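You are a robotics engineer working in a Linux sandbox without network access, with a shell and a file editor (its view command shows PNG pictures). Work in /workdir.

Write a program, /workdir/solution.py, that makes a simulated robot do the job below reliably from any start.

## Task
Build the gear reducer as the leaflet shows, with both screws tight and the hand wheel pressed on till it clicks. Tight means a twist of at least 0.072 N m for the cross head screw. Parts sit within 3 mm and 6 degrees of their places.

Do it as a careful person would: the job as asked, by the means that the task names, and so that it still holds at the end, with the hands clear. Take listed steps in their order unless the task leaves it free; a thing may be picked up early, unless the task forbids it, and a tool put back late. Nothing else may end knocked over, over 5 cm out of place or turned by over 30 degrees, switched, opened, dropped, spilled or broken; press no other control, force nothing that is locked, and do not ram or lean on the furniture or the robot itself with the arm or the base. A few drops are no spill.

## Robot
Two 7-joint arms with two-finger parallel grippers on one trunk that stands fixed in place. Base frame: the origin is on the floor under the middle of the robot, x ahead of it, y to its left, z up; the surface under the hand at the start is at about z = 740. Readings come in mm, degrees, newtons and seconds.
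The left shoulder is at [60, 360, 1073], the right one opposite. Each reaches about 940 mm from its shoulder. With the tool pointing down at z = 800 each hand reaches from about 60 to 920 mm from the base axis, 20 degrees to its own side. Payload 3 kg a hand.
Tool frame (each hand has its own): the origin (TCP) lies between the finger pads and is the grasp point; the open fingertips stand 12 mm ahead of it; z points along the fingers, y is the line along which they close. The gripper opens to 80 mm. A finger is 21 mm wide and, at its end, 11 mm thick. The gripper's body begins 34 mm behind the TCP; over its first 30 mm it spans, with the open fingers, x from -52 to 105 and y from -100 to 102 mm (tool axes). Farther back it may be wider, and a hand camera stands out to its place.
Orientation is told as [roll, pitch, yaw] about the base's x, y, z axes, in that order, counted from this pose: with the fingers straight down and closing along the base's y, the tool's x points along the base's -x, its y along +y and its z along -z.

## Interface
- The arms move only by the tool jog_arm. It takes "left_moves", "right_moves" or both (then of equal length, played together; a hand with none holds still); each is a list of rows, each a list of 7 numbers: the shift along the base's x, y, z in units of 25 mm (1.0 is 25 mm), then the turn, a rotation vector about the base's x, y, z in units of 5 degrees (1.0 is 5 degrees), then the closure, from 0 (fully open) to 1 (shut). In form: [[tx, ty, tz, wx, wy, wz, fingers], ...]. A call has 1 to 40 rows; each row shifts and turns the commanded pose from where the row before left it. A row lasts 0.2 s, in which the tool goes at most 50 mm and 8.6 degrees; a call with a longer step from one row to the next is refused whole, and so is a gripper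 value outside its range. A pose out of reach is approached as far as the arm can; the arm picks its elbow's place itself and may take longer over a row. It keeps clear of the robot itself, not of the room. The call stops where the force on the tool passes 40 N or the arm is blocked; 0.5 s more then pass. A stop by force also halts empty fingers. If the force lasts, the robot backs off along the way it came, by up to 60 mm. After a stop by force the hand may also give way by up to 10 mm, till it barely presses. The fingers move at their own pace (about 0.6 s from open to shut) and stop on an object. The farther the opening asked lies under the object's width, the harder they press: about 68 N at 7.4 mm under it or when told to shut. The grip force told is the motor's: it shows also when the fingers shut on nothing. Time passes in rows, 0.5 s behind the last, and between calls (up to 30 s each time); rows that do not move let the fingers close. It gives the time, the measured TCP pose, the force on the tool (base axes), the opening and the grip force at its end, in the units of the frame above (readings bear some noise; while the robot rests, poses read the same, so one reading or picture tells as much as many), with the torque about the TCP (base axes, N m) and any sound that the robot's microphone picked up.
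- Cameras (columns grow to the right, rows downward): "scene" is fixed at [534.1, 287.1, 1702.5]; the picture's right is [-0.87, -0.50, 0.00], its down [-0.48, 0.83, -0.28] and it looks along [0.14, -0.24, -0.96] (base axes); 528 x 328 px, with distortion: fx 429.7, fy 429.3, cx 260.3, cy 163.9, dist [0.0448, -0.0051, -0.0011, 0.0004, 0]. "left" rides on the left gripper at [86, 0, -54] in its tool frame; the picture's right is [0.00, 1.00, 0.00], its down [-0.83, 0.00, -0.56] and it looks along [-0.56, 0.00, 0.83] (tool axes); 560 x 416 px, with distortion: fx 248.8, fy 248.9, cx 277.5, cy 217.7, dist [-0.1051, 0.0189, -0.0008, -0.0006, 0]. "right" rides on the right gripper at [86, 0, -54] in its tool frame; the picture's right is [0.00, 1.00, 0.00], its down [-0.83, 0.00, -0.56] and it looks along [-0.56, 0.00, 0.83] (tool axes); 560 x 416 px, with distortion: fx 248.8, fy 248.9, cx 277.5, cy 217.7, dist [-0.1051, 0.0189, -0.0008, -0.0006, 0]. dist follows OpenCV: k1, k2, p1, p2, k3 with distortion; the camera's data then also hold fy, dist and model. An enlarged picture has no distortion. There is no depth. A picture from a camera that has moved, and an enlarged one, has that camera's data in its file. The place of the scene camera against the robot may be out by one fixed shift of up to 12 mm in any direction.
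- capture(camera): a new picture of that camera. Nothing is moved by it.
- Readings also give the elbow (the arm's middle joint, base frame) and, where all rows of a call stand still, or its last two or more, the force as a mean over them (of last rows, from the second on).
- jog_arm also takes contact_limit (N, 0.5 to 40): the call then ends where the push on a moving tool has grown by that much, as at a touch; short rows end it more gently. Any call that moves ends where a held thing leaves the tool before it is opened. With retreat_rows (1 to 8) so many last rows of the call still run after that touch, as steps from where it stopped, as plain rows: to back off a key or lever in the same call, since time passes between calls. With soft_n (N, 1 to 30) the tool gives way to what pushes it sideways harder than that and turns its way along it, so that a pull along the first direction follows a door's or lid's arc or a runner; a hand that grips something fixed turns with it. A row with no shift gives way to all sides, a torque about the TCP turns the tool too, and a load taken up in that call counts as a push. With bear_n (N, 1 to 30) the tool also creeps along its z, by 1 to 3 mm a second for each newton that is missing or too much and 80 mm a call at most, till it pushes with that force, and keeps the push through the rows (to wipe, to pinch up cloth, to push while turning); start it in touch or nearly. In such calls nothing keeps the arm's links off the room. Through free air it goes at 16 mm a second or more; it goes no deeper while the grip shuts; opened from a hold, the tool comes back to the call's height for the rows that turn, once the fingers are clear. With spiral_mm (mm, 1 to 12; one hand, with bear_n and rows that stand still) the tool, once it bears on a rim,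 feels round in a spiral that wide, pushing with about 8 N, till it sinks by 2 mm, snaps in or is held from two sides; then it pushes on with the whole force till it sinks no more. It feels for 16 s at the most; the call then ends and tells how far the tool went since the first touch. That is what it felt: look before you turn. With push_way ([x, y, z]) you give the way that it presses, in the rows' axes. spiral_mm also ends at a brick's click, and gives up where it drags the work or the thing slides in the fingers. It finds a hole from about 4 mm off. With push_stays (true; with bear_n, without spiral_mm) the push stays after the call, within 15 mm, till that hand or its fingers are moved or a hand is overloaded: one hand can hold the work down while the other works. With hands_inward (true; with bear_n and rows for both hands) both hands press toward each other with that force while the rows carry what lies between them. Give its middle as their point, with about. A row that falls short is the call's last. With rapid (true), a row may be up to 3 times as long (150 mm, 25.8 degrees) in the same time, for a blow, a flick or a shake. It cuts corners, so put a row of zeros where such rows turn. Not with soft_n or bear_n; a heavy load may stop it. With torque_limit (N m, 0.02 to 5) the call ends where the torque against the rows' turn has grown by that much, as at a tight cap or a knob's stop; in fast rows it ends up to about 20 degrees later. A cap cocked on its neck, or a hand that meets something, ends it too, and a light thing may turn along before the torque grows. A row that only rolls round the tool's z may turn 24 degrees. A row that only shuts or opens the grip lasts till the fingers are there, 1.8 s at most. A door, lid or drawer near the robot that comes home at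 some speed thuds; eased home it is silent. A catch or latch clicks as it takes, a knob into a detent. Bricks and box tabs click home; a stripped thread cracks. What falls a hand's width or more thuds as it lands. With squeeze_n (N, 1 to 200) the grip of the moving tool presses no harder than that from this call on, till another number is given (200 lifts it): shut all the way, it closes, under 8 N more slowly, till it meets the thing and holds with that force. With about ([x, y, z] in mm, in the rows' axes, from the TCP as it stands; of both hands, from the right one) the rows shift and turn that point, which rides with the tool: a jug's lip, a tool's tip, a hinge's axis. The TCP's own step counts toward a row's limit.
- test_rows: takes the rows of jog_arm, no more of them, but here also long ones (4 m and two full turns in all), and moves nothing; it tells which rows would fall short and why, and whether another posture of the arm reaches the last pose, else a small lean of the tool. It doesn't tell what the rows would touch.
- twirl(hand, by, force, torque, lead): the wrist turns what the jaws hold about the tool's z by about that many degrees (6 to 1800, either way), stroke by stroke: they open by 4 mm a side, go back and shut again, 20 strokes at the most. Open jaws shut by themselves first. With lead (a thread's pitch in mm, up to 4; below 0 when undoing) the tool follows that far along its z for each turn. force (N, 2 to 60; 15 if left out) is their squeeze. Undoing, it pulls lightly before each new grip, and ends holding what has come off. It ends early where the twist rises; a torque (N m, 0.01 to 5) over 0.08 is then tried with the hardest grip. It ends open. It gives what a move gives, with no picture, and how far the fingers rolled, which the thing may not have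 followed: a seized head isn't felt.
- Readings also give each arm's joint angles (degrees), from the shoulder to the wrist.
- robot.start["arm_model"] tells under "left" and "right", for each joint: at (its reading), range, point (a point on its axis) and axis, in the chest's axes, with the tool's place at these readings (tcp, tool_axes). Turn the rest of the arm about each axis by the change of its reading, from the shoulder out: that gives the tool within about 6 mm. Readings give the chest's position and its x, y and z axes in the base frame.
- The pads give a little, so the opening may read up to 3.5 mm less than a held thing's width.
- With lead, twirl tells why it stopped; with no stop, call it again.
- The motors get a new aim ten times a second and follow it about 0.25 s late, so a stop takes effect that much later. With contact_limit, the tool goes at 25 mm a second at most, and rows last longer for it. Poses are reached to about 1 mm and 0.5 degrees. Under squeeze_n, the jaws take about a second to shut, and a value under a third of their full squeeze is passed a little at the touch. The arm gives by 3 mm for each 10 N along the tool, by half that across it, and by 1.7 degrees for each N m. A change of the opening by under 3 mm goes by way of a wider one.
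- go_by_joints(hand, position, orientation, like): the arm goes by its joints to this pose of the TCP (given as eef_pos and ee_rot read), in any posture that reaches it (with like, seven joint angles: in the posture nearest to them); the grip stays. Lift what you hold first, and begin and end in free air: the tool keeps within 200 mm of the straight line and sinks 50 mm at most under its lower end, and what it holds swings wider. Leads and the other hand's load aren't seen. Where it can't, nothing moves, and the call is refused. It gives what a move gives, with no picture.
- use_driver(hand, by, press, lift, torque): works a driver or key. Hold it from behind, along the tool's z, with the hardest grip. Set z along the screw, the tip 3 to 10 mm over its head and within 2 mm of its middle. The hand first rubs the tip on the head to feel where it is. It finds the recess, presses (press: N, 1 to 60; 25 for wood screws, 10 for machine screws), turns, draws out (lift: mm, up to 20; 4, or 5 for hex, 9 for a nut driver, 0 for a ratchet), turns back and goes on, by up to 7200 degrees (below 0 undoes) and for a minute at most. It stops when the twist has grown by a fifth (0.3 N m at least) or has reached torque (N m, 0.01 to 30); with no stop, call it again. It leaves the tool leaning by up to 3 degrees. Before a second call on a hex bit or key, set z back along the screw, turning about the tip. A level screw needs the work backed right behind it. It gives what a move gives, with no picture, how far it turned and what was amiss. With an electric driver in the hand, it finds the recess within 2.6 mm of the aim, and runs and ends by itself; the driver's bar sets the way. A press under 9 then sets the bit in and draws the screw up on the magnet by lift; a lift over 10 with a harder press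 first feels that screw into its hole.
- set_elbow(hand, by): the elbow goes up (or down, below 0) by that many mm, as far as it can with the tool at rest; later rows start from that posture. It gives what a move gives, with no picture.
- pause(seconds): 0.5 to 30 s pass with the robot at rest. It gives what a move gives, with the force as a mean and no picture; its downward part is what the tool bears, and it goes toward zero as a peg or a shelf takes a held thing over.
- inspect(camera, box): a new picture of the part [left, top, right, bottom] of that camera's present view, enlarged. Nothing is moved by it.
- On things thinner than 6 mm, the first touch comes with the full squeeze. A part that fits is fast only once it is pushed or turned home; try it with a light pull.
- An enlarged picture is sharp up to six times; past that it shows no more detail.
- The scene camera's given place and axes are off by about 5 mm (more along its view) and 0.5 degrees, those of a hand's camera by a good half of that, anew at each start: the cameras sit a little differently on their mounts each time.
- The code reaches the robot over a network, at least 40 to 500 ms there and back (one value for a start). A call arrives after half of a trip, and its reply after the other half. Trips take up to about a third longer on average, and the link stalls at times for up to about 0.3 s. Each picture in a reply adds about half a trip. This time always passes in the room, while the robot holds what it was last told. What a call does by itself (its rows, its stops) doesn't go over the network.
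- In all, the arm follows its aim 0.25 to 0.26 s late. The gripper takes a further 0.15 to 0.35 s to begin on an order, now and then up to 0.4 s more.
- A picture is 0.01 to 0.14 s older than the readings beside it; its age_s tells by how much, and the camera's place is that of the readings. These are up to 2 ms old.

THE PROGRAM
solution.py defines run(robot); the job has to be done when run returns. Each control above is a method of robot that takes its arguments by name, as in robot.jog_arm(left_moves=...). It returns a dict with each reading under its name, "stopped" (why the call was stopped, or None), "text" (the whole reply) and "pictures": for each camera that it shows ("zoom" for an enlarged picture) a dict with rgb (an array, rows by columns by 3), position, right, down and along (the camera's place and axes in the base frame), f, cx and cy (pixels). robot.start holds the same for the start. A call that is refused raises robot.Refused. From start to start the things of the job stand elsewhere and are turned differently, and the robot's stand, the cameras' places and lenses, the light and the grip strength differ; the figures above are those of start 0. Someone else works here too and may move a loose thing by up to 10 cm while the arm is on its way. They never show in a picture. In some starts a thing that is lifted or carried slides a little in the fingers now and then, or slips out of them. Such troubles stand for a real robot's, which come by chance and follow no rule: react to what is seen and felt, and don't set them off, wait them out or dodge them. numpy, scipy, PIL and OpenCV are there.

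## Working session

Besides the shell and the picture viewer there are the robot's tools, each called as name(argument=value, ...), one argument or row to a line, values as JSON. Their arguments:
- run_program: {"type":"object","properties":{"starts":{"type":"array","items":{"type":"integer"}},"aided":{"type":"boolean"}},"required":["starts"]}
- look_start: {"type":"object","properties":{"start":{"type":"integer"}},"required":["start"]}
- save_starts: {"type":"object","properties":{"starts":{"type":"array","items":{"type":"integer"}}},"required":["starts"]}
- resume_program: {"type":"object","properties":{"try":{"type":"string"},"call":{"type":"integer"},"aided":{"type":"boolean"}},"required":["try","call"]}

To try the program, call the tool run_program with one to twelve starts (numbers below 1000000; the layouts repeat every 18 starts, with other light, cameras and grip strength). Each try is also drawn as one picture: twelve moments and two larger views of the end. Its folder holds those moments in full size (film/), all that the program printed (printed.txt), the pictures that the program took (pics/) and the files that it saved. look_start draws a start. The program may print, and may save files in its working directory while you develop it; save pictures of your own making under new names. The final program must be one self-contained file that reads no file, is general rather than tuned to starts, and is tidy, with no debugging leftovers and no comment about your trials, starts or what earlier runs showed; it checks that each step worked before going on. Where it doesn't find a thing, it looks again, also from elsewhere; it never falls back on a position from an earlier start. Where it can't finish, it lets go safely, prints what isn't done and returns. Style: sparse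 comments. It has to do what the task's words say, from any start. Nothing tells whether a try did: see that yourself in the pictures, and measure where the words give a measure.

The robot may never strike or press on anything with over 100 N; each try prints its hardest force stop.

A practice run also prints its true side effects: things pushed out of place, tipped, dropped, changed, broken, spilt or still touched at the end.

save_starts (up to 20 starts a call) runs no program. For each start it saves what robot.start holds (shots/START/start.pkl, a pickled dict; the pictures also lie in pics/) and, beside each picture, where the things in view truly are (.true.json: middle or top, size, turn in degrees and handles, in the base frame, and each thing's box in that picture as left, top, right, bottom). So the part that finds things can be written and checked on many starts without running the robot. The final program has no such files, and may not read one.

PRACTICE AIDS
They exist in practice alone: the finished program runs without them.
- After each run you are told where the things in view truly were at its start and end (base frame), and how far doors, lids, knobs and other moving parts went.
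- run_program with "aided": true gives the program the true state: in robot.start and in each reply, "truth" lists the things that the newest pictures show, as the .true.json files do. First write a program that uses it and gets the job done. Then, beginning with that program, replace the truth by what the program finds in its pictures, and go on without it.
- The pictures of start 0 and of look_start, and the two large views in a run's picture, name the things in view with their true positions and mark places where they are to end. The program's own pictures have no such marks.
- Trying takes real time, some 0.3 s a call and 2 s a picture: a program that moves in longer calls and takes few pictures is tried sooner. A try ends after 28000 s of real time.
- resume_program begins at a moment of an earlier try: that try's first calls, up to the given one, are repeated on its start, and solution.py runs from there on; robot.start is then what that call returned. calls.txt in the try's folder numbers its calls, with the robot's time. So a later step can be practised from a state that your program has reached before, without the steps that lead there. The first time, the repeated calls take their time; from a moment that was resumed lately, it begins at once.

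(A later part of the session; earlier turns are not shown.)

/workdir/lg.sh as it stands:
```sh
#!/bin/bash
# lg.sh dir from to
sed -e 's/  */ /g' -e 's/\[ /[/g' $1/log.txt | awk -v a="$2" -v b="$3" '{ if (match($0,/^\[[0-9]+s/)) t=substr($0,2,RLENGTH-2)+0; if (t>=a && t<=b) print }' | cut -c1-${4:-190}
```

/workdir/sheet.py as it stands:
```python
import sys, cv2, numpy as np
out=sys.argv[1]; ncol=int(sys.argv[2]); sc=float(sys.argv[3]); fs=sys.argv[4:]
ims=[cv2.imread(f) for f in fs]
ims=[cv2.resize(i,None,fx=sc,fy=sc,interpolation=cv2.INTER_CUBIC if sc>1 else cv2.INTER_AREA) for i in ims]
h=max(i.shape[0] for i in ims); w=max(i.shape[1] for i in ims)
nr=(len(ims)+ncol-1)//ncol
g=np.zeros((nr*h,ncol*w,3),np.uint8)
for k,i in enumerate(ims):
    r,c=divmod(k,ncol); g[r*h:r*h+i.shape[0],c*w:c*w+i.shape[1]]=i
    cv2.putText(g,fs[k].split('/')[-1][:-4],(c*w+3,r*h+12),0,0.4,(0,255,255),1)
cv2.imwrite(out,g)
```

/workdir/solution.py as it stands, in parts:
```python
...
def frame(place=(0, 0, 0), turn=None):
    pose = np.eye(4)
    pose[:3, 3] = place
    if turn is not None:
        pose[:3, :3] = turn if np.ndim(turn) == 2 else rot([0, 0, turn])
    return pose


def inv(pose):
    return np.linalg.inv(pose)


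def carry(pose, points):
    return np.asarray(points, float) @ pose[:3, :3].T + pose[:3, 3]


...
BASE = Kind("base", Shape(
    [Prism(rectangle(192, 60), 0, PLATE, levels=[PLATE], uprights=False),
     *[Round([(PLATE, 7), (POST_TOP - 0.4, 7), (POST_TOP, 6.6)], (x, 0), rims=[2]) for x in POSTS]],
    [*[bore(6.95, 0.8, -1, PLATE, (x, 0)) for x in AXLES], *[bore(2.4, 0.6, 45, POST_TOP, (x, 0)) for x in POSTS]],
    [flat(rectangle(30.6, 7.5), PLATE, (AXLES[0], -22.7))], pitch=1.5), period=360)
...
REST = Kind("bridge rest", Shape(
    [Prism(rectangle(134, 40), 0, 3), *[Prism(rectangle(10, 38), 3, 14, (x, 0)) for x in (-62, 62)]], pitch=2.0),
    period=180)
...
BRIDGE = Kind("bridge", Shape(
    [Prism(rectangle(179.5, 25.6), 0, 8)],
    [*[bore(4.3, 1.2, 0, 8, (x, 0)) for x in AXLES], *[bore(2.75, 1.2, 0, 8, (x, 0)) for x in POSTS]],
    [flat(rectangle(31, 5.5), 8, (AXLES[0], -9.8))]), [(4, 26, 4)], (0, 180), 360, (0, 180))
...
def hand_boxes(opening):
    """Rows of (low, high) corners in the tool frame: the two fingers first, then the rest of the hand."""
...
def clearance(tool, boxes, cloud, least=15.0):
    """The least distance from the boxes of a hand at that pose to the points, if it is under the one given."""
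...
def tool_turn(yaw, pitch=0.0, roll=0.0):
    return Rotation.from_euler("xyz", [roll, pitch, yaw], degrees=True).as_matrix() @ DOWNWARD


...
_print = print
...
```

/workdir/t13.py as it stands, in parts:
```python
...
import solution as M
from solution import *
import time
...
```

run_program(
  starts=[1,7,11,13,15,17,2,3,4,8,9,14],
  aided=true,
)

```text
start 1: the program ran to its end; ended at 155 s after 39 calls; force stops 0; side effects: none; picture: runs/029_start1/film.png
truly, at the start (base frame, mm): reducer base middle [708.0, 22.0, 769.0], turned -78.0 degrees; flanged bush middle [724.0, 213.0, 748.0], turned -91.0 degrees; input shaft middle [830.0, 387.0, 783.0], turned -68.0 degrees; flanged bush middle [743.0, 161.0, 748.0], turned -81.0 degrees; short shaft middle [846.0, 347.0, 774.0], turned -68.0 degrees; flanged bush middle [713.0, 277.0, 748.0], turned -104.0 degrees; short shaft middle [863.0, 307.0, 774.0], turned -68.0 degrees; pinion gear middle [574.0, 84.0, 757.0], turned -119.0 degrees; double gear middle [671.0, 350.0, 757.0], turned -95.0 degrees; gear spacer middle [578.0, -92.0, 747.0], turned -67.0 degrees; output gear middle [646.0, -205.0, 751.0], turned -117.0 degrees; bearing bridge middle [862.0, 38.0, 758.0], turned -103.0 degrees; hand wheel middle [622.0, -45.0, 749.0], turned -75.0 degrees
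truly, at the end (base frame, mm): reducer base middle [708.0, 22.0, 769.0], turned -78.0 degrees; flanged bush middle [724.0, 213.0, 748.0], turned -91.0 degrees; input shaft middle [830.0, 387.0, 783.0], turned -68.0 degrees; flanged bush middle [743.0, 161.0, 748.0], turned -81.0 degrees; short shaft middle [846.0, 347.0, 774.0], turned -68.0 degrees; flanged bush middle [713.0, 277.0, 748.0], turned -104.0 degrees; short shaft middle [863.0, 307.0, 774.0], turned -68.0 degrees; pinion gear middle [574.0, 84.0, 757.0], turned -119.0 degrees; double gear middle [671.0, 350.0, 757.0], turned -95.0 degrees; gear spacer middle [578.0, -92.0, 747.0], turned -67.0 degrees; output gear middle [646.0, -205.0, 751.0], turned -117.0 degrees; bearing bridge middle [900.0, 28.0, 744.0], turned -103.0 degrees; cross head screw middle [879.0, 268.0, 757.0], turned -68.0 degrees; cross head screw middle [895.0, 228.0, 757.0], turned -68.0 degrees; hand wheel middle [622.0, -45.0, 749.0], turned -75.0 degrees
[125s] Trying again: the fingers missed the bridge.
[127s] Trying again: the bridge is not where it was.
[141s] Trying again: there is no way to take the bridge.
[141s] Trying again: there is no way to take the bridge.
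[141s] Trying again: there is no way to take the bridge.
[141s] Trying again: there is no way to take the bridge.
[141s] Trying again: there is no way to take the bridge.
[141s] Stopped: there is no way to take the bridge. Not done: making room for the bridge, making room for the hand wheel, a bush, a bush, a bush, the input shaft, the short shaft, the short shaft, the spacer, the double gear, the pinion, the output gear, the bridge, a screw, a screw, starting a screw, tightening a screw, tightening a screw, the hand wheel.

start 7: the program ran to its end; ended at 186 s after 66 calls; force stops 0; side effects: none; picture: runs/029_start7/film.png
truly, at the start (base frame, mm): reducer base middle [721.0, 31.0, 769.0], turned -109.0 degrees; flanged bush middle [726.0, 218.0, 748.0], turned -80.0 degrees; input shaft middle [826.0, 393.0, 783.0], turned -72.0 degrees; flanged bush middle [590.0, 159.0, 748.0], turned -106.0 degrees; short shaft middle [839.0, 352.0, 774.0], turned -72.0 degrees; flanged bush middle [687.0, 323.0, 748.0], turned -108.0 degrees; short shaft middle [852.0, 311.0, 774.0], turned -72.0 degrees; pinion gear middle [648.0, 191.0, 757.0], turned -104.0 degrees; double gear middle [607.0, 313.0, 757.0], turned -70.0 degrees; gear spacer middle [588.0, -108.0, 747.0], turned -110.0 degrees; output gear middle [645.0, -217.0, 751.0], turned -109.0 degrees; bearing bridge middle [866.0, 62.0, 758.0], turned -85.0 degrees; hand wheel middle [617.0, -27.0, 749.0], turned -126.0 degrees
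truly, at the end (base frame, mm): reducer base middle [720.0, 32.0, 769.0], turned -108.0 degrees; flanged bush middle [726.0, 218.0, 748.0], turned -80.0 degrees; input shaft middle [826.0, 393.0, 783.0], turned -72.0 degrees; flanged bush middle [590.0, 159.0, 748.0], turned -106.0 degrees; short shaft middle [839.0, 352.0, 774.0], turned -72.0 degrees; flanged bush middle [687.0, 323.0, 748.0], turned -108.0 degrees; short shaft middle [852.0, 311.0, 774.0], turned -72.0 degrees; pinion gear middle [648.0, 191.0, 757.0], turned -104.0 degrees; double gear middle [607.0, 313.0, 757.0], turned -70.0 degrees; gear spacer middle [588.0, -108.0, 747.0], turned -110.0 degrees; output gear middle [645.0, -217.0, 751.0], turned -109.0 degrees; bearing bridge middle [881.0, 66.0, 758.0], turned -84.0 degrees; cross head screw middle [865.0, 270.0, 757.0], turned -72.0 degrees; cross head screw middle [878.0, 229.0, 757.0], turned -72.0 degrees; hand wheel middle [617.0, -27.0, 749.0], turned -126.0 degrees
[118s] Trying again: the hand met something on its way to the bridge.
[127s] Trying again: the hand met something on its way to the bridge.
[136s] Trying again: the hand met something on its way to the bridge.
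[149s] Trying again: the fingers missed the bridge.
[152s] Trying again: the bridge is not where it was.
[175s] Trying again: there is no way to take the bridge.
[175s] Trying again: there is no way to take the bridge.
[175s] Stopped: there is no way to take the bridge. Not done: making room for the bridge, making room for the hand wheel, a bush, a bush, a bush, the input shaft, the short shaft, the short shaft, the spacer, the double gear, the pinion, the output gear, the bridge, a screw, a screw, starting a screw, tightening a screw, tightening a screw, the hand wheel.

start 11: the program ran to its end; ended at 1113 s after 363 calls; force stops 0; side effects: none; picture: runs/029_start11/film.png
truly, at the start (base frame, mm): reducer base middle [660.0, 29.0, 769.0], turned -90.0 degrees; flanged bush middle [715.0, 162.0, 748.0], turned -59.0 degrees; input shaft middle [807.0, 336.0, 783.0], turned -96.0 degrees; flanged bush middle [734.0, 220.0, 748.0], turned -121.0 degrees; short shaft middle [803.0, 293.0, 774.0], turned -96.0 degrees; flanged bush middle [701.0, 279.0, 748.0], turned -102.0 degrees; short shaft middle [798.0, 250.0, 774.0], turned -96.0 degrees; pinion gear middle [632.0, 234.0, 757.0], turned -74.0 degrees; double gear middle [638.0, 352.0, 757.0], turned -92.0 degrees; gear spacer middle [586.0, -54.0, 747.0], turned -57.0 degrees; output gear middle [632.0, -215.0, 751.0], turned -75.0 degrees; bearing bridge middle [785.0, -22.0, 758.0], turned -110.0 degrees; cross head screw middle [794.0, 207.0, 757.0], turned -96.0 degrees; cross head screw middle [789.0, 165.0, 757.0], turned -96.0 degrees; hand wheel middle [807.0, -150.0, 749.0], turned -75.0 degrees; bridge rest middle [785.0, -22.0, 747.0], turned -110.0 degrees
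truly, at the end (base frame, mm): reducer base middle [661.0, 30.0, 769.0], turned -90.0 degrees; flanged bush middle [661.0, 77.0, 754.0], turned -129.0 degrees; input shaft middle [661.0, 77.0, 789.0], turned -101.0 degrees; flanged bush middle [661.0, 36.0, 754.0], turned -171.0 degrees; short shaft middle [661.0, 36.0, 780.0], turned -81.0 degrees; flanged bush middle [662.0, -4.0, 754.0], turned -161.0 degrees; short shaft middle [661.0, -4.0, 780.0], turned -96.0 degrees; pinion gear middle [661.0, 77.0, 779.0], turned -101.0 degrees; double gear middle [661.0, 36.0, 779.0], turned -139.0 degrees; gear spacer middle [661.0, -4.0, 768.0], turned -59.0 degrees; output gear middle [661.0, -4.0, 786.0], turned -36.0 degrees; bearing bridge middle [661.0, 31.0, 803.0], turned -90.0 degrees; cross head screw middle [661.0, 110.0, 803.0], turned -164.0 degrees; cross head screw middle [662.0, -50.0, 803.0], turned -134.0 degrees; hand wheel middle [661.0, 77.0, 823.0], turned -54.0 degrees
[1099s] The reducer is built.

start 13: the program ran to its end; ended at 1356 s after 398 calls; force stops 0; side effects: none; picture: runs/029_start13/film.png
truly, at the start (base frame, mm): reducer base middle [672.0, 36.0, 769.0], turned -87.0 degrees; flanged bush middle [725.0, 216.0, 748.0], turned -126.0 degrees; input shaft middle [859.0, 383.0, 783.0], turned -90.0 degrees; flanged bush middle [752.0, 147.0, 748.0], turned -57.0 degrees; short shaft middle [858.0, 340.0, 774.0], turned -90.0 degrees; flanged bush middle [729.0, 363.0, 748.0], turned -119.0 degrees; short shaft middle [858.0, 297.0, 774.0], turned -90.0 degrees; pinion gear middle [579.0, 145.0, 757.0], turned -88.0 degrees; double gear middle [668.0, 291.0, 757.0], turned -86.0 degrees; gear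 spacer middle [590.0, -45.0, 747.0], turned -92.0 degrees; output gear middle [687.0, -245.0, 751.0], turned -101.0 degrees; bearing bridge middle [794.0, 8.0, 758.0], turned -66.0 degrees; cross head screw middle [858.0, 254.0, 757.0], turned -90.0 degrees; cross head screw middle [858.0, 211.0, 757.0], turned -90.0 degrees; hand wheel middle [830.0, -148.0, 749.0], turned -64.0 degrees; bridge rest middle [794.0, 8.0, 747.0], turned -66.0 degrees
truly, at the end (base frame, mm): reducer base middle [672.0, 41.0, 769.0], turned -82.0 degrees; flanged bush middle [671.0, 47.0, 754.0], turned -139.0 degrees; input shaft middle [666.0, 87.0, 789.0], turned -97.0 degrees; flanged bush middle [666.0, 87.0, 754.0], turned -83.0 degrees; short shaft middle [671.0, 47.0, 780.0], turned -77.0 degrees; flanged bush middle [676.0, 7.0, 754.0], turned -148.0 degrees; short shaft middle [676.0, 7.0, 780.0], turned -133.0 degrees; pinion gear middle [666.0, 87.0, 780.0], turned -96.0 degrees; double gear middle [671.0, 47.0, 779.0], turned -76.0 degrees; gear spacer middle [676.0, 7.0, 768.0], turned -84.0 degrees; output gear middle [677.0, 7.0, 786.0], turned -72.0 degrees; bearing bridge middle [672.0, 41.0, 803.0], turned -82.0 degrees; cross head screw middle [661.0, 120.0, 803.0], turned -150.0 degrees; cross head screw middle [683.0, -38.0, 803.0], turned -137.0 degrees; hand wheel middle [665.0, 87.0, 823.0], turned -38.0 degrees; cross screwdriver middle [782.0, -330.0, 755.0], turned -11.0 degrees
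[1270s] Trying again: 32 is not a number from 1 to 30.
[1272s] Trying again: the right hand did not get where it was sent.
[1300s] Trying again: 32 is not a number from 1 to 30.
[1306s] Trying again: the right hand met something.
[1311s] Trying again: the right hand met something.
[1316s] Trying again: the right hand met something.
[1342s] The reducer is built.

start 15: the program ran to its end; ended at 1336 s after 411 calls; force stops 0; side effects: none; picture: runs/029_start15/film.png
truly, at the start (base frame, mm): reducer base middle [661.0, 57.0, 769.0], turned -111.0 degrees; flanged bush middle [749.0, 192.0, 748.0], turned -95.0 degrees; input shaft middle [811.0, 358.0, 783.0], turned -60.0 degrees; flanged bush middle [682.0, 251.0, 748.0], turned -85.0 degrees; short shaft middle [832.0, 321.0, 774.0], turned -60.0 degrees; flanged bush middle [704.0, 208.0, 748.0], turned -80.0 degrees; short shaft middle [854.0, 283.0, 774.0], turned -60.0 degrees; pinion gear middle [613.0, 256.0, 757.0], turned -54.0 degrees; double gear middle [661.0, 333.0, 757.0], turned -113.0 degrees; gear spacer middle [659.0, -111.0, 747.0], turned -67.0 degrees; output gear middle [664.0, -194.0, 751.0], turned -127.0 degrees; bearing bridge middle [840.0, 61.0, 758.0], turned -90.0 degrees; cross head screw middle [876.0, 246.0, 757.0], turned -60.0 degrees; cross head screw middle [898.0, 209.0, 757.0], turned -60.0 degrees; hand wheel middle [761.0, -90.0, 749.0], turned -78.0 degrees; cross screwdriver middle [720.0, -328.0, 755.0], turned 20.0 degrees
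truly, at the end (base frame, mm): reducer base middle [663.0, 65.0, 769.0], turned -106.0 degrees; flanged bush middle [676.0, 109.0, 754.0], turned -69.0 degrees; input shaft middle [675.0, 109.0, 789.0], turned -120.0 degrees; flanged bush middle [653.0, 32.0, 754.0], turned -106.0 degrees; short shaft middle [664.0, 71.0, 780.0], turned -102.0 degrees; flanged bush middle [664.0, 71.0, 754.0], turned -106.0 degrees; short shaft middle [653.0, 32.0, 780.0], turned -47.0 degrees; pinion gear middle [676.0, 109.0, 779.0], turned -116.0 degrees; double gear middle [664.0, 71.0, 779.0], turned -101.0 degrees; gear spacer middle [653.0, 32.0, 768.0], turned -53.0 degrees; output gear middle [653.0, 32.0, 786.0], turned -109.0 degrees; bearing bridge middle [662.0, 65.0, 803.0], turned -106.0 degrees; cross head screw middle [685.0, 142.0, 804.0], turned 172.0 degrees; cross head screw middle [640.0, -12.0, 803.0], turned -109.0 degrees; hand wheel middle [675.0, 109.0, 823.0], turned -54.0 degrees; cross screwdriver middle [720.0, -328.0, 755.0], turned 20.0 degrees
[153s] SLIP bush [729.0, 168.2, 843.8]
[153s] Trying again: the bush slipped out of the fingers.
[1196s] Trying again: the screw is not tight.
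[1290s] Trying again: 32 is not a number from 1 to 30.
[1296s] Trying again: the right hand met something.
[1321s] The reducer is built.

start 17: the program ran to its end; ended at 824 s after 330 calls; force stops 0; side effects: none; picture: runs/029_start17/film.png
truly, at the start (base frame, mm): reducer base middle [702.0, 72.0, 769.0], turned -63.0 degrees; flanged bush middle [723.0, 217.0, 748.0], turned -120.0 degrees; input shaft middle [814.0, 393.0, 783.0], turned -87.0 degrees; flanged bush middle [813.0, 166.0, 748.0], turned -94.0 degrees; short shaft middle [816.0, 350.0, 774.0], turned -87.0 degrees; flanged bush middle [728.0, 327.0, 748.0], turned -122.0 degrees; short shaft middle [818.0, 307.0, 774.0], turned -87.0 degrees; pinion gear middle [576.0, 139.0, 757.0], turned -125.0 degrees; double gear middle [605.0, 299.0, 757.0], turned -111.0 degrees; gear spacer middle [697.0, -92.0, 747.0], turned -75.0 degrees; output gear middle [661.0, -194.0, 751.0], turned -99.0 degrees; bearing bridge middle [820.0, 22.0, 758.0], turned -92.0 degrees; hand wheel middle [753.0, -114.0, 749.0], turned -123.0 degrees; cross screwdriver middle [711.0, -305.0, 755.0], turned -23.0 degrees; bridge rest middle [820.0, 22.0, 747.0], turned -92.0 degrees
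truly, at the end (base frame, mm): reducer base middle [701.0, 72.0, 769.0], turned -63.0 degrees; flanged bush middle [680.0, 113.0, 754.0], turned -124.0 degrees; input shaft middle [680.0, 113.0, 789.0], turned -124.0 degrees; flanged bush middle [698.0, 77.0, 754.0], turned -77.0 degrees; short shaft middle [698.0, 77.0, 780.0], turned -123.0 degrees; flanged bush middle [717.0, 41.0, 754.0], turned -166.0 degrees; short shaft middle [717.0, 41.0, 780.0], turned -123.0 degrees; pinion gear middle [576.0, 139.0, 757.0], turned -125.0 degrees; double gear middle [605.0, 299.0, 757.0], turned -111.0 degrees; gear spacer middle [703.0, -34.0, 750.0], turned -33.0 degrees; output gear middle [661.0, -194.0, 751.0], turned -99.0 degrees; bearing bridge middle [660.0, 474.0, 744.0], turned -64.0 degrees; cross head screw middle [820.0, 264.0, 757.0], turned -87.0 degrees; cross head screw middle [822.0, 221.0, 757.0], turned -87.0 degrees; hand wheel middle [753.0, -114.0, 749.0], turned -123.0 degrees; cross screwdriver middle [711.0, -305.0, 755.0], turned -23.0 degrees
[392s] SLIP spacer [718.8, 35.6, 850.3]
[392s] Trying again: the spacer slipped out of the fingers.
[452s] Trying again: the spacer is nowhere to be seen.
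[510s] Trying again: the spacer is nowhere to be seen.
[570s] Trying again: the spacer is nowhere to be seen.
[633s] Trying again: the spacer is nowhere to be seen.
[694s] Trying again: the spacer is nowhere to be seen.
[757s] Trying again: the spacer is nowhere to be seen.
[817s] Stopped: the spacer is nowhere to be seen. Not done: the spacer, the double gear, the pinion, the output gear, the bridge, a screw, a screw, starting a screw, tightening a screw, tightening a screw, the hand wheel.

start 2: the program ran to its end; ended at 1245 s after 394 calls; force stops 0; side effects: none; picture: runs/029_start2/film.png
truly, at the start (base frame, mm): reducer base middle [653.0, 52.0, 769.0], turned -69.0 degrees; flanged bush middle [867.0, 102.0, 748.0], turned -91.0 degrees; input shaft middle [781.0, 325.0, 783.0], turned -89.0 degrees; flanged bush middle [855.0, 218.0, 748.0], turned -123.0 degrees; short shaft middle [782.0, 282.0, 774.0], turned -89.0 degrees; flanged bush middle [602.0, 365.0, 748.0], turned -69.0 degrees; short shaft middle [782.0, 239.0, 774.0], turned -89.0 degrees; pinion gear middle [662.0, 241.0, 757.0], turned -84.0 degrees; double gear middle [612.0, 305.0, 757.0], turned -88.0 degrees; gear spacer middle [656.0, -151.0, 747.0], turned -77.0 degrees; output gear middle [589.0, -187.0, 751.0], turned -95.0 degrees; bearing bridge middle [848.0, -44.0, 758.0], turned -93.0 degrees; hand wheel middle [708.0, -164.0, 749.0], turned -55.0 degrees
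truly, at the end (base frame, mm): reducer base middle [654.0, 54.0, 769.0], turned -67.0 degrees; flanged bush middle [636.0, 97.0, 754.0], turned 52.0 degrees; input shaft middle [636.0, 97.0, 789.0], turned -168.0 degrees; flanged bush middle [652.0, 59.0, 754.0], turned -169.0 degrees; short shaft middle [652.0, 60.0, 780.0], turned -112.0 degrees; flanged bush middle [668.0, 22.0, 754.0], turned -97.0 degrees; short shaft middle [668.0, 22.0, 780.0], turned -128.0 degrees; pinion gear middle [636.0, 97.0, 779.0], turned -165.0 degrees; double gear middle [652.0, 60.0, 779.0], turned -112.0 degrees; gear spacer middle [667.0, 23.0, 768.0], turned -36.0 degrees; output gear middle [668.0, 22.0, 786.0], turned -71.0 degrees; bearing bridge middle [654.0, 54.0, 803.0], turned -67.0 degrees; cross head screw middle [623.0, 128.0, 803.0], turned -129.0 degrees; cross head screw middle [686.0, -20.0, 803.0], turned -141.0 degrees; hand wheel middle [636.0, 97.0, 823.0], turned -31.0 degrees
[678s] Trying again: the bridge is not where it was.
[1229s] The reducer is built.

start 3: the program ran to its end; ended at 1155 s after 424 calls; force stops 0; side effects: none; picture: runs/029_start3/film.png
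truly, at the start (base frame, mm): reducer base middle [697.0, 61.0, 769.0], turned -88.0 degrees; flanged bush middle [744.0, 208.0, 748.0], turned -100.0 degrees; input shaft middle [822.0, 394.0, 783.0], turned -94.0 degrees; flanged bush middle [727.0, 254.0, 748.0], turned -101.0 degrees; short shaft middle [819.0, 351.0, 774.0], turned -94.0 degrees; flanged bush middle [731.0, 341.0, 748.0], turned -54.0 degrees; short shaft middle [816.0, 308.0, 774.0], turned -94.0 degrees; pinion gear middle [597.0, 223.0, 757.0], turned -115.0 degrees; double gear middle [646.0, 295.0, 757.0], turned -100.0 degrees; gear spacer middle [761.0, -152.0, 747.0], turned -106.0 degrees; output gear middle [593.0, -151.0, 751.0], turned -112.0 degrees; bearing bridge middle [819.0, 42.0, 758.0], turned -85.0 degrees; cross head screw middle [813.0, 265.0, 757.0], turned -94.0 degrees; cross head screw middle [809.0, 222.0, 757.0], turned -94.0 degrees; hand wheel middle [681.0, -194.0, 749.0], turned -76.0 degrees; cross screwdriver middle [672.0, -347.0, 755.0], turned -23.0 degrees
truly, at the end (base frame, mm): reducer base middle [695.0, 63.0, 769.0], turned -88.0 degrees; input shaft middle [693.0, 109.0, 789.0], turned -90.0 degrees; short shaft middle [695.0, 69.0, 780.0], turned -148.0 degrees; flanged bush middle [697.0, 29.0, 754.0], turned -117.0 degrees; short shaft middle [697.0, 29.0, 780.0], turned -96.0 degrees; pinion gear middle [693.0, 109.0, 780.0], turned -154.0 degrees; double gear middle [695.0, 69.0, 779.0], turned -148.0 degrees; gear spacer middle [697.0, 29.0, 769.0], turned -95.0 degrees; output gear middle [697.0, 29.0, 786.0], turned -96.0 degrees; bearing bridge middle [696.0, 63.0, 803.0], turned -86.0 degrees; cross head screw middle [691.0, 143.0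, 806.0], turned -109.0 degrees; cross head screw middle [703.0, -10.0, 810.0], turned -149.0 degrees; hand wheel middle [681.0, -194.0, 749.0], turned -76.0 degrees; cross screwdriver middle [672.0, -347.0, 755.0], turned -23.0 degrees
[666s] Trying again: the bridge did not go home.
[806s] Trying again: the screw is not seen in its place.
[866s] Trying again: the screw is nowhere to be seen.
[915s] Trying again: the screw is nowhere to be seen.
[962s] Trying again: the screw is nowhere to be seen.
[1009s] Trying again: the screw is nowhere to be seen.
[1055s] Trying again: the screw is nowhere to be seen.
[1103s] Trying again: the screw is nowhere to be seen.
[1150s] Stopped: the screw is nowhere to be seen. Not done: a screw, starting a screw, tightening a screw, tightening a screw, the hand wheel.

start 4: the program ran to its end; ended at 1299 s after 415 calls; force stops 0; side effects: none; picture: runs/029_start4/film.png
truly, at the start (base frame, mm): reducer base middle [706.0, 31.0, 769.0], turned -87.0 degrees; flanged bush middle [702.0, 178.0, 748.0], turned -97.0 degrees; input shaft middle [798.0, 402.0, 783.0], turned -80.0 degrees; flanged bush middle [701.0, 269.0, 748.0], turned -64.0 degrees; short shaft middle [806.0, 359.0, 774.0], turned -80.0 degrees; flanged bush middle [732.0, 332.0, 748.0], turned -88.0 degrees; short shaft middle [813.0, 317.0, 774.0], turned -80.0 degrees; pinion gear middle [564.0, 116.0, 757.0], turned -88.0 degrees; double gear middle [579.0, 207.0, 757.0], turned -97.0 degrees; gear spacer middle [759.0, -101.0, 747.0], turned -118.0 degrees; output gear middle [587.0, -153.0, 751.0], turned -90.0 degrees; bearing bridge middle [808.0, 67.0, 758.0], turned -95.0 degrees; cross head screw middle [821.0, 275.0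, 757.0], turned -80.0 degrees; cross head screw middle [828.0, 232.0, 757.0], turned -80.0 degrees; hand wheel middle [832.0, -105.0, 749.0], turned -95.0 degrees; cross screwdriver middle [698.0, -334.0, 755.0], turned -27.0 degrees
truly, at the end (base frame, mm): reducer base middle [712.0, 32.0, 769.0], turned -87.0 degrees; flanged bush middle [709.0, 78.0, 754.0], turned 4.0 degrees; input shaft middle [708.0, 78.0, 789.0], turned -92.0 degrees; flanged bush middle [711.0, 38.0, 754.0], turned -171.0 degrees; short shaft middle [711.0, 38.0, 780.0], turned -82.0 degrees; flanged bush middle [714.0, -2.0, 754.0], turned -159.0 degrees; short shaft middle [714.0, -2.0, 780.0], turned -90.0 degrees; pinion gear middle [708.0, 78.0, 779.0], turned -95.0 degrees; double gear middle [711.0, 38.0, 779.0], turned -82.0 degrees; gear spacer middle [714.0, -2.0, 768.0], turned -122.0 degrees; output gear middle [713.0, -2.0, 786.0], turned -90.0 degrees; bearing bridge middle [711.0, 31.0, 803.0], turned -87.0 degrees; cross head screw middle [707.0, 112.0, 804.0], turned -82.0 degrees; cross head screw middle [716.0, -48.0, 803.0], turned -144.0 degrees; hand wheel middle [708.0, 78.0, 823.0], turned -79.0 degrees; cross screwdriver middle [698.0, -334.0, 755.0], turned -27.0 degrees
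[433s] Trying again: the double gear is not where it was.
[652s] SLIP output gear [692.5, -19.2, 855.7]
[652s] Trying again: the output gear slipped out of the fingers.
[1248s] Trying again: 32 is not a number from 1 to 30.
[1252s] Trying again: the right hand met something.
[1256s] Trying again: the right hand met something.
[1260s] Trying again: the right hand met something.
[1284s] The reducer is built.

start 8: the program ran to its end; ended at 1192 s after 387 calls; force stops 0; side effects: none; picture: runs/029_start8/film.png
truly, at the start (base frame, mm): reducer base middle [645.0, 55.0, 769.0], turned -92.0 degrees; flanged bush middle [857.0, 81.0, 748.0], turned -121.0 degrees; input shaft middle [824.0, 347.0, 783.0], turned -96.0 degrees; flanged bush middle [658.0, 258.0, 748.0], turned -96.0 degrees; short shaft middle [820.0, 304.0, 774.0], turned -96.0 degrees; flanged bush middle [716.0, 269.0, 748.0], turned -108.0 degrees; short shaft middle [815.0, 261.0, 774.0], turned -96.0 degrees; pinion gear middle [598.0, 242.0, 757.0], turned -69.0 degrees; double gear middle [595.0, 327.0, 757.0], turned -105.0 degrees; gear spacer middle [594.0, -121.0, 747.0], turned -124.0 degrees; output gear middle [679.0, -186.0, 751.0], turned -75.0 degrees; bearing bridge middle [780.0, -27.0, 758.0], turned -69.0 degrees; cross head screw middle [811.0, 218.0, 757.0], turned -96.0 degrees; cross head screw middle [807.0, 175.0, 757.0], turned -96.0 degrees; hand wheel middle [810.0, -163.0, 749.0], turned -101.0 degrees; cross screwdriver middle [678.0, -351.0, 755.0], turned 13.0 degrees
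truly, at the end (base frame, mm): reducer base middle [651.0, 56.0, 769.0], turned -88.0 degrees; flanged bush middle [649.0, 102.0, 754.0], turned -53.0 degrees; input shaft middle [649.0, 102.0, 789.0], turned -113.0 degrees; flanged bush middle [652.0, 21.0, 754.0], turned -148.0 degrees; short shaft middle [650.0, 62.0, 780.0], turned -77.0 degrees; flanged bush middle [650.0, 62.0, 754.0], turned 152.0 degrees; short shaft middle [652.0, 21.0, 780.0], turned -90.0 degrees; pinion gear middle [649.0, 102.0, 780.0], turned -110.0 degrees; double gear middle [650.0, 62.0, 779.0], turned -133.0 degrees; gear spacer middle [652.0, 22.0, 768.0], turned -113.0 degrees; output gear middle [652.0, 21.0, 786.0], turned -35.0 degrees; bearing bridge middle [651.0, 56.0, 803.0], turned -88.0 degrees; cross head screw middle [647.0, 136.0, 803.0], turned -133.0 degrees; cross head screw middle [654.0, -24.0, 803.0], turned -138.0 degrees; hand wheel middle [649.0, 102.0, 823.0], turned -78.0 degrees; cross screwdriver middle [678.0, -351.0, 755.0], turned 13.0 degrees
[646s] Trying again: the bridge did not go home.
[1177s] The reducer is built.

start 9: the program ran to its end; ended at 1240 s after 369 calls; force stops 0; side effects: none; picture: runs/029_start9/film.png
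truly, at the start (base frame, mm): reducer base middle [638.0, 48.0, 769.0], turned -127.0 degrees; flanged bush middle [730.0, 192.0, 748.0], turned -106.0 degrees; input shaft middle [791.0, 336.0, 783.0], turned -87.0 degrees; flanged bush middle [860.0, 227.0, 748.0], turned -115.0 degrees; short shaft middle [793.0, 293.0, 774.0], turned -87.0 degrees; flanged bush middle [674.0, 356.0, 748.0], turned -88.0 degrees; short shaft middle [795.0, 250.0, 774.0], turned -87.0 degrees; pinion gear middle [605.0, 190.0, 757.0], turned -107.0 degrees; double gear middle [640.0, 285.0, 757.0], turned -97.0 degrees; gear spacer middle [684.0, -145.0, 747.0], turned -81.0 degrees; output gear middle [578.0, -91.0, 751.0], turned -91.0 degrees; bearing bridge middle [791.0, 23.0, 758.0], turned -67.0 degrees; cross head screw middle [796.0, 207.0, 757.0], turned -87.0 degrees; cross head screw middle [798.0, 164.0, 757.0], turned -87.0 degrees; hand wheel middle [772.0, -119.0, 749.0], turned -61.0 degrees; shaft holder middle [795.0, 251.0, 748.0], turned -87.0 degrees
truly, at the end (base frame, mm): reducer base middle [641.0, 57.0, 769.0], turned -124.0 degrees; flanged bush middle [667.0, 95.0, 754.0], turned -119.0 degrees; input shaft middle [667.0, 95.0, 789.0], turned -150.0 degrees; flanged bush middle [644.0, 62.0, 754.0], turned -98.0 degrees; short shaft middle [644.0, 62.0, 780.0], turned -118.0 degrees; flanged bush middle [622.0, 28.0, 754.0], turned -143.0 degrees; short shaft middle [622.0, 29.0, 780.0], turned -135.0 degrees; pinion gear middle [667.0, 95.0, 779.0], turned -147.0 degrees; double gear middle [644.0, 62.0, 779.0], turned -113.0 degrees; output gear middle [622.0, 29.0, 786.0], turned -75.0 degrees; bearing bridge middle [641.0, 57.0, 803.0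], turned -125.0 degrees; cross head screw middle [687.0, 123.0, 803.0], turned -124.0 degrees; cross head screw middle [596.0, -9.0, 803.0], turned -143.0 degrees; hand wheel middle [667.0, 95.0, 823.0], turned -46.0 degrees; cross screwdriver middle [762.0, -318.0, 755.0], turned -34.0 degrees
[1227s] The reducer is built.

start 14: the program ran to its end; ended at 1043 s after 389 calls; force stops 0; side effects: none; picture: runs/029_start14/film.png
truly, at the start (base frame, mm): reducer base middle [688.0, 63.0, 769.0], turned -57.0 degrees; flanged bush middle [702.0, 223.0, 748.0], turned -93.0 degrees; input shaft middle [896.0, 336.0, 783.0], turned -120.0 degrees; flanged bush middle [712.0, 269.0, 748.0], turned -92.0 degrees; short shaft middle [875.0, 299.0, 774.0], turned -120.0 degrees; flanged bush middle [682.0, 368.0, 748.0], turned -61.0 degrees; short shaft middle [854.0, 261.0, 774.0], turned -120.0 degrees; pinion gear middle [575.0, 174.0, 757.0], turned -65.0 degrees; double gear middle [602.0, 301.0, 757.0], turned -74.0 degrees; gear spacer middle [694.0, -97.0, 747.0], turned -119.0 degrees; output gear middle [626.0, -216.0, 751.0], turned -59.0 degrees; bearing bridge middle [852.0, 16.0, 758.0], turned -102.0 degrees; cross head screw middle [833.0, 224.0, 757.0], turned -120.0 degrees; cross head screw middle [811.0, 186.0, 757.0], turned -120.0 degrees; hand wheel middle [705.0, -141.0, 749.0], turned -94.0 degrees; bridge rest middle [852.0, 16.0, 747.0], turned -102.0 degrees
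truly, at the end (base frame, mm): reducer base middle [690.0, 62.0, 769.0], turned -57.0 degrees; flanged bush middle [687.0, 67.0, 754.0], turned -117.0 degrees; input shaft middle [666.0, 101.0, 789.0], turned -177.0 degrees; flanged bush middle [666.0, 101.0, 754.0], turned -117.0 degrees; short shaft middle [687.0, 67.0, 780.0], turned -58.0 degrees; flanged bush middle [709.0, 32.0, 754.0], turned -97.0 degrees; short shaft middle [709.0, 32.0, 780.0], turned -117.0 degrees; pinion gear middle [666.0, 101.0, 780.0], turned -57.0 degrees; double gear middle [687.0, 67.0, 779.0], turned -58.0 degrees; gear spacer middle [710.0, 32.0, 768.0], turned -86.0 degrees; output gear middle [709.0, 32.0, 786.0], turned -57.0 degrees; bearing bridge middle [657.0, -184.0, 744.0], turned -57.0 degrees; cross head screw middle [831.0, 221.0, 757.0], turned -120.0 degrees; cross head screw middle [810.0, 184.0, 757.0], turned -120.0 degrees; hand wheel middle [705.0, -141.0, 749.0], turned -94.0 degrees; cross screwdriver middle [797.0, -316.0, 755.0], turned 14.0 degrees
[193s] Trying again: the bush is not where it was.
[342s] Trying again: the input shaft did not go home.
[858s] Trying again: no hold brings the bridge to its place.
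[961s] Trying again: no hold brings the bridge to its place.
[972s] Trying again: there is no room to set the bridge down.
[980s] Trying again: the right hand did not get where it was sent.
[1019s] Trying again: the bridge did not go home.
[1022s] Trying again: the right hand did not get where it was sent.
[1024s] Trying again: the right hand did not get where it was sent.
[1026s] Stopped: the right hand did not get where it was sent. Not done: the bridge, a screw, a screw, starting a screw, tightening a screw, tightening a screw, the hand wheel.
```

```bash
cd /workdir; ./lg.sh runs/029_start1 60 130 200 | grep -v =====; echo; ./lg.sh runs/029_start7 60 152 200 | grep -v =====; ls runs/029_start7/film
```

```text
[74s #22] blob double gear 0.17 [669.99 348.71] 89.91
[74s #23] n010 identify double gear 0.43 0.71 [672.3 350.03 739.27] 98.61
[111s #25] n011 locate bridge 0.59 0.79 [0.54 -1.88 -0.63 -0.1 0.25 -0.12]
[114s #26] pick bridge left 39.23 -102.76 [-5.41 -23.16 0. ] 7.78 [-18. -0. 9.5] 4.00
[121s #29] gripped 0.00 [0.5 -0.4 0.4]
!!!!! Trying again: the fingers missed the bridge.
[127s #33] n012 locate bridge 0.17 0.25 [1.76 -7.79 0.24 -0.04 0.01 0.13]
!!!!! Trying again: the bridge is not where it was.

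[110s #29] n015 locate bridge 0.62 0.87 [0.96 -0.42 1.21 0.2 -0.06 0.02]
[113s #30] pick bridge left 29.96 -86.44 [-6.12 -21.56 0. ] 9.00 [0. -0. 9.5] 4.00
 <jog_arm #32> stopped in row 4 (left hand): the force on the tool changed by as much as was asked; the commanded pose now lies on the row's line, as far along as the tool got
 at [861.6, 63.5, 774.7] [20.7, -7.0, -87.6] F [-1.2, 0.0, 0.5] T [-0.03, -0.02, 0.0] 37.6
!!!!! Trying again: the hand met something on its way to the bridge.
[120s #35] n016 locate bridge 0.61 0.87 [0.65 0.42 -0.35 0.42 0.06 0.31]
[122s #36] pick bridge left 30.68 -86.21 [-5.6 -21.52 0. ] 7.95 [0. -0. 9.5] 4.00
 <jog_arm #38> stopped in row 4 (left hand): the force on the tool changed by as much as was asked; the commanded pose now lies on the row's line, as far along as the tool got
 at [861.7, 63.9, 771.5] [20.6, -6.4, -87.7] F [-0.3, -0.7, 0.4] T [0.01, 0.04, 0.02] 37.6
!!!!! Trying again: the hand met something on its way to the bridge.
[129s #41] n017 locate bridge 0.63 0.87 [-0.59 0.41 -0.13 -0.13 0.04 -0.34]
[131s #42] pick bridge left 30.62 -86.53 [-5.85 -21.45 0. ] 8.67 [0. -0. 9.5] 4.00
 <jog_arm #44> stopped in row 4 (left hand): the force on the tool changed by as much as was asked; the commanded pose now lies on the row's line, as far along as the tool got
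 at [861.7, 64.2, 772.7] [20.9, -6.8, -87.6] F [0.0, -0.3, 0.7] T [0.02, 0.05, 0.08] 37.6
!!!!! Trying again: the hand met something on its way to the bridge.
[138s #47] n018 locate bridge 0.62 0.85 [0.32 -0.28 0.8 -0. -0.05 -0. ]
[140s #48] pick bridge left 30.11 -86.53 [-5.86 -21.49 0. ] 8.55 [0. -0. 9.5] 4.00
[146s #51] gripped 0.00 [-1.2 0.3 10.3]
!!!!! Trying again: the fingers missed the bridge.
[152s #55] n019 locate bridge 0.21 0.31 [-2.9 -5.27 0.19 -0.21 -0.02 -0.15]
!!!!! Trying again: the bridge is not where it was.
00_0s.png
01_14s.png
02_28s.png
03_35s.png
04_46s.png
05_66s.png
06_111s.png
07_125s.png
08_140s.png
09_148s.png
10_168s.png
11_186s.png
```

```bash
cd /workdir; cat > t22.py <<'E'
from solution import *
np.set_printoptions(precision=1,suppress=True)
for z in (774.7,771.5,768):
    tool=frame([861.6,63.5,z],tool_turn(-87.6,-7,20.7))
    B=hand_boxes(38)
    for name,k,P in (('base',BASE,frame([721,31,740],-109)),('rest',REST,frame([866,62,740],-85)),('bridge',BRIDGE,frame([866,62,754],-85))):
        cl=carry(P,k.cloud); g=[clearance(tool,B[i:i+1],cl,30) for i in range(len(B))]
        _print(z,name,np.array(g))
cl=carry(inv(tool)@frame([721,31,740],-109),[[-80,0,59],[80,0,59]]); _print(cl)
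E
sed -i 's/^from solution import \*/from solution import *\nfrom solution import _print/' t22.py; python3 t22.py; grep -a "identify base" runs/029_start7/log.txt; python3 sheet.py pics/s.png 2 1 runs/029_start7/film/07_125s.png runs/029_start7/film/09_148s.png
```

```text
774.7 base [30.  30.  30.  30.  30.  30.   5.1 30.  30.  30. ]
774.7 rest [26.  30.  30.  11.  28.8 30.  30.  30.  30.  30. ]
774.7 bridge [ 8.8 27.3 30.   5.  19.9 29.1 30.  30.  30.  30. ]
771.5 base [30.  30.  30.  30.  30.  30.   4.7 30.  30.  30. ]
771.5 rest [22.8 30.  30.   8.  25.9 30.  30.  30.  30.  30. ]
771.5 bridge [ 6.6 24.2 30.   4.9 18.9 27.6 30.  30.  30.  30. ]
768 base [30.  30.  30.  30.  30.  30.   4.2 30.  30.  30. ]
768 rest [19.3 30.  30.   4.8 22.8 30.  30.  30.  30.  30. ]
768 bridge [ 5.1 20.8 30.   6.1 18.4 26.4 30.  30.  30.  30. ]
[[  43.8  -92.4  -74.1]
 [-104.1 -153.5  -77.7]]
[10s #8] n000 identify base 0.67 0.88 [719.82  31.03 740.02] -108.61
```

View /workdir/pics/s.png

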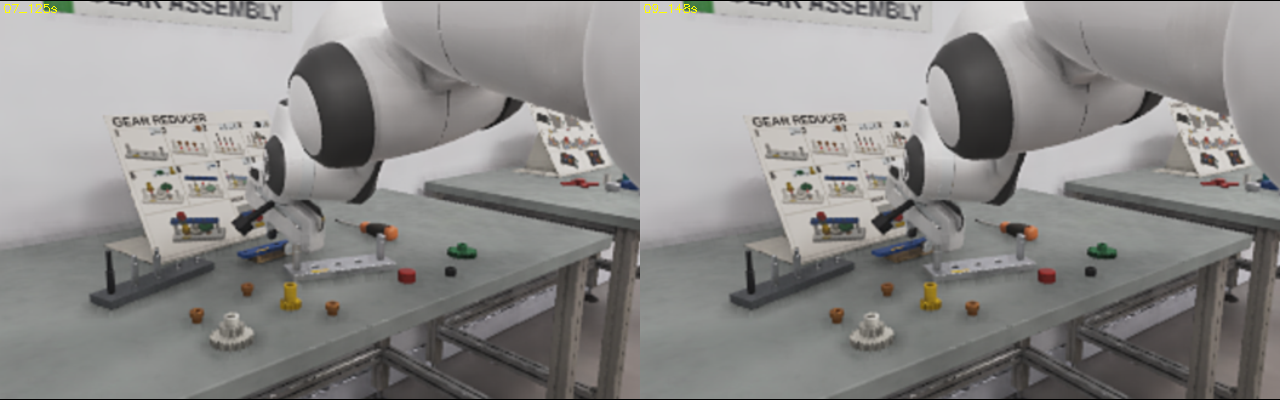

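```bash
cd /workdir; ./lg.sh runs/029_start4 1060 1300 165 | grep -v "=====\|base\|^ *at \|blob" | sed -e 's/stopped in row/row/; s/(left hand)//; s/(right hand)//; s/; the commanded pose.*//' ; echo; ./lg.sh runs/029_start15 1090 1235 165 | grep -v "=====\|base\|^ *at \|blob" | sed -e 's/stopped in row/row/; s/(left hand)//; s/(right hand)//; s/; the commanded pose.*//'
```

```text
[1070s #323] stroke 7.70 [0.11 -0.09 -0.7 0. 0. 119.98] [0.86 -0.68 -0.87] [-0.08 -0.03 -0.01] [-0.8 -0.4 -0.3]
[1086s #329] stroke 7.90 [0.02 0.08 -0.53 0.03 0.04 119.97] [0.16 0.62 0.43] [0.01 -0.06 0.02] [0.1 -1.1 0.6]
[1101s #335] stroke 7.20 [0. 0. -0.5 0. 0. 120. ] [-0.24 -0.88 0.73] [-0.03 0.09 0. ] [-2.8 -0.8 3.1]
[1116s #341] stroke 6.80 [0.04 0.06 -0.5 0.02 -0.02 119.95] [0.36 0.52 0.73] [0.04 0.03 0.01] [0.8 0.8 0. ]
 <jog_arm #347> row 6 : the torque grew by the amount asked
[1127s #347] stroke 7.10 [0.36 0.52 -0.27 0.1 -0.02 -41.43] [0.36 0.52 0.93] [0.01 0.01 -0.02] [0.8 1. 0.2]
 <jog_arm #353> row 3 : the torque grew by the amount asked
[1135s #353] stroke 7.40 [0.06 0.02 -0.57 0.21 -0.07 -6.23] [0.06 0.02 0.63] [-0.05 0.02 -0.01] [0.8 0.2 0.6]
[1139s #357] n089 lift screw 0.54 0.87 0.00 [-0.02 0.35 -0.46 -0.96 0.15 -0.23]
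 truth cross head screw [713.0, -47.0, 803.0] foot/top [795.0, 811.0] yaw -145.0 tilt 0
 <jog_arm #362> row 4 : the force on the tool changed by as much as was asked
 <jog_arm #365> row 2 : the torque grew by the amount asked
[1170s #365] stroke 7.50 [0.8 0.6 0.7 0. 0. -2.9] [1.37 0.61 3.33] [-0.03 0.03 0. ] [-0.4 0.9 0.1]
 <jog_arm #368> row 2 : the force on the tool changed by as much as was asked
 <jog_arm #371> row 31 : the torque grew by the amount asked
[1185s #371] stroke 7.70 [2.1 0.8 -0.6 -0.29 0.76 -119.3 ] [1.67 1.51 2.43] [0.04 0.07 -0.02] [0.4 -0.2 1.4]
[1190s #375] n092 lift screw 0.57 0.77 1.50 [0.43 0.11 0.38 0.27 1.54 0.19]
 truth cross head screw [709.0, 113.0, 804.0] foot/top [796.0, 812.0] yaw -84.0 tilt 0
[1210s #378] n093 locate hand wheel 0.65 0.84 [0.6 1.32 -0.68 0.12 -0.29 -0.02]
[1212s #379] pick hand wheel right 7.25 20.02 [2.86 -7.8 0. ] 11.56 [-0. -0. 5.] 10.00
[1217s #382] gripped 28.70 [0. 0. 1.3]
[1222s #385] n094 in hand hand wheel 0.47 0.86 [0.71 0.04 1.54 -0.15 1.21 0.02]
[1235s #388] bear 5 [-0.62 1.25 2.72 0.11 -0.27 0.18] [0.6 -0.4 2.9]
[1237s #389] bear 5 [-0.52 1.25 2.72 0.11 -0.27 0.18] [1.4 0. 4.8]
[1240s #390] bear 6 [-0.22 1.35 2.62 0.26 0.06 -0.08] [-0.1 -0.8 6.1]
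 <jog_arm #391> heard: snap
[1242s #391] bear 10 [0.08 0.55 1.02 -0.06 -0.37 0.04] [-1.9 -0.9 9.8]
[1246s #393] press 14 [1.3 -0.2 14.2]
[1248s #394] press 22 [0.7 -0.9 21.5]
!!!!! Trying again: 32 is not a number from 1 to 30.
!!!!! Trying again: the right hand met something.
!!!!! Trying again: the right hand met something.
!!!!! Trying again: the right hand met something.
 <jog_arm #404> heard: pop
[1262s #405] n096 in hand hand wheel 0.51 0.82 [-0.04 0. 0.02 -0.09 -1.05 0.01]
[1276s #408] bear 5 [-0.05 0.26 2.04 0.19 -0.04 -0.04] [0.3 -0.5 4.4]
 <jog_arm #409> heard: snap
[1278s #409] press 14 snapsnap [0.8 0.6 14.3]
[1284s #413] n099 lift hand wheel 0.59 0.92 0.00 [0.21 0.07 -0.55 0.31 0.1 -0. ]
 truth hand wheel [708.0, 78.0, 823.0] foot/top [814.0, 832.0] yaw -79.0 tilt 0
!!!!! The reducer is built.

[1094s #316] stroke 7.50 [0. 0. -0.5 0. 0. 120. ] [-0.07 -0.88 -0.05] [-0.02 0.05 0.03] [-2.3 -2.7 -0.1]
[1111s #322] stroke 7.60 [0.03 0.08 -0.48 -0. -0.06 119.94] [0.23 0.62 0.85] [0.02 -0.02 0.01] [0.4 -0.7 0.3]
[1128s #328] stroke 7.20 [0.02 -0.01 -0.49 0.01 0. 119.96] [0.13 -0.08 0.75] [0.03 0. -0.05] [-0.6 -0.1 -0.9]
 <jog_arm #334> row 5 : the torque grew by the amount asked
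[1139s #334] stroke 7.40 [-0.07 0.22 -0.75 0. 0. -34.21] [-0.07 0.22 0.45] [0. 0.05 0.02] [-0.1 -1.6 0.2]
 <jog_arm #340> row 3 : the torque grew by the amount asked
[1149s #340] stroke 7.20 [0.83 -0.28 -0.05 -0.14 0.01 -5.51] [0.83 -0.28 1.15] [-0.06 0.03 0. ] [-0.3 0.7 -0.1]
[1153s #344] n087 lift screw 0.60 0.88 0.00 [0.01 0.13 -0.16 -0.79 0.56 0. ]
 truth cross head screw [631.0, -16.0, 803.0] foot/top [795.0, 811.0] yaw -114.0 tilt 0
 <jog_arm #348> row 4 : the force on the tool changed by as much as was asked
 <jog_arm #351> row 10 : the torque grew by the amount asked
[1181s #351] stroke 7.70 [-0.6 -0.6 -0.2 0.14 -0.07 -71.6 ] [0.58 -1.63 2.13] [-0.05 -0.01 0.02] [1.1 -1.4 0.4]
 <jog_arm #357> row 5 : the torque grew by the amount asked
[1190s #357] stroke 7.80 [-0.42 -0.63 0.73 0.08 -0.21 -13.6 ] [-0.42 -0.63 1.93] [-0.04 0.01 0.01] [-0.1 -0.7 0.8]
[1196s #361] n090 lift screw 0.53 0.93 1.50 [-0.01 0.03 1.21 -0.15 0.29 -0.01]
 truth cross head screw [688.0, 134.0, 804.0] foot/top [796.0, 812.0] yaw -81.0 tilt 0
!!!!! Trying again: the screw is not tight.
 <jog_arm #365> row 4 : the force on the tool changed by as much as was asked
 <jog_arm #368> row 9 : the torque grew by the amount asked
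[1215s #368] stroke 7.80 [0.9 -1.2 1.4 0.05 0.14 -58.2 ] [0.86 -1.23 3.02] [-0.1 -0.02 0.03] [0.5 0.7 -0.1]
 <jog_arm #371> row 2 : the force on the tool changed by as much as was asked
 <jog_arm #374> row 14 : the torque grew by the amount asked
[1228s #374] stroke 7.90 [-0.1 -0.1 -1.4 0.1 -0.18 -54.4 ] [0.46 -0.83 1.52] [0.05 0. -0.02] [0. 0. 0.6]
[1233s #378] n093 lift screw 0.54 0.93 1.50 [0.07 0.2 1.12 -0.58 0.81 0.28]
 truth cross head screw [688.0, 134.0, 804.0] foot/top [796.0, 812.0] yaw 167.0 tilt 0
```

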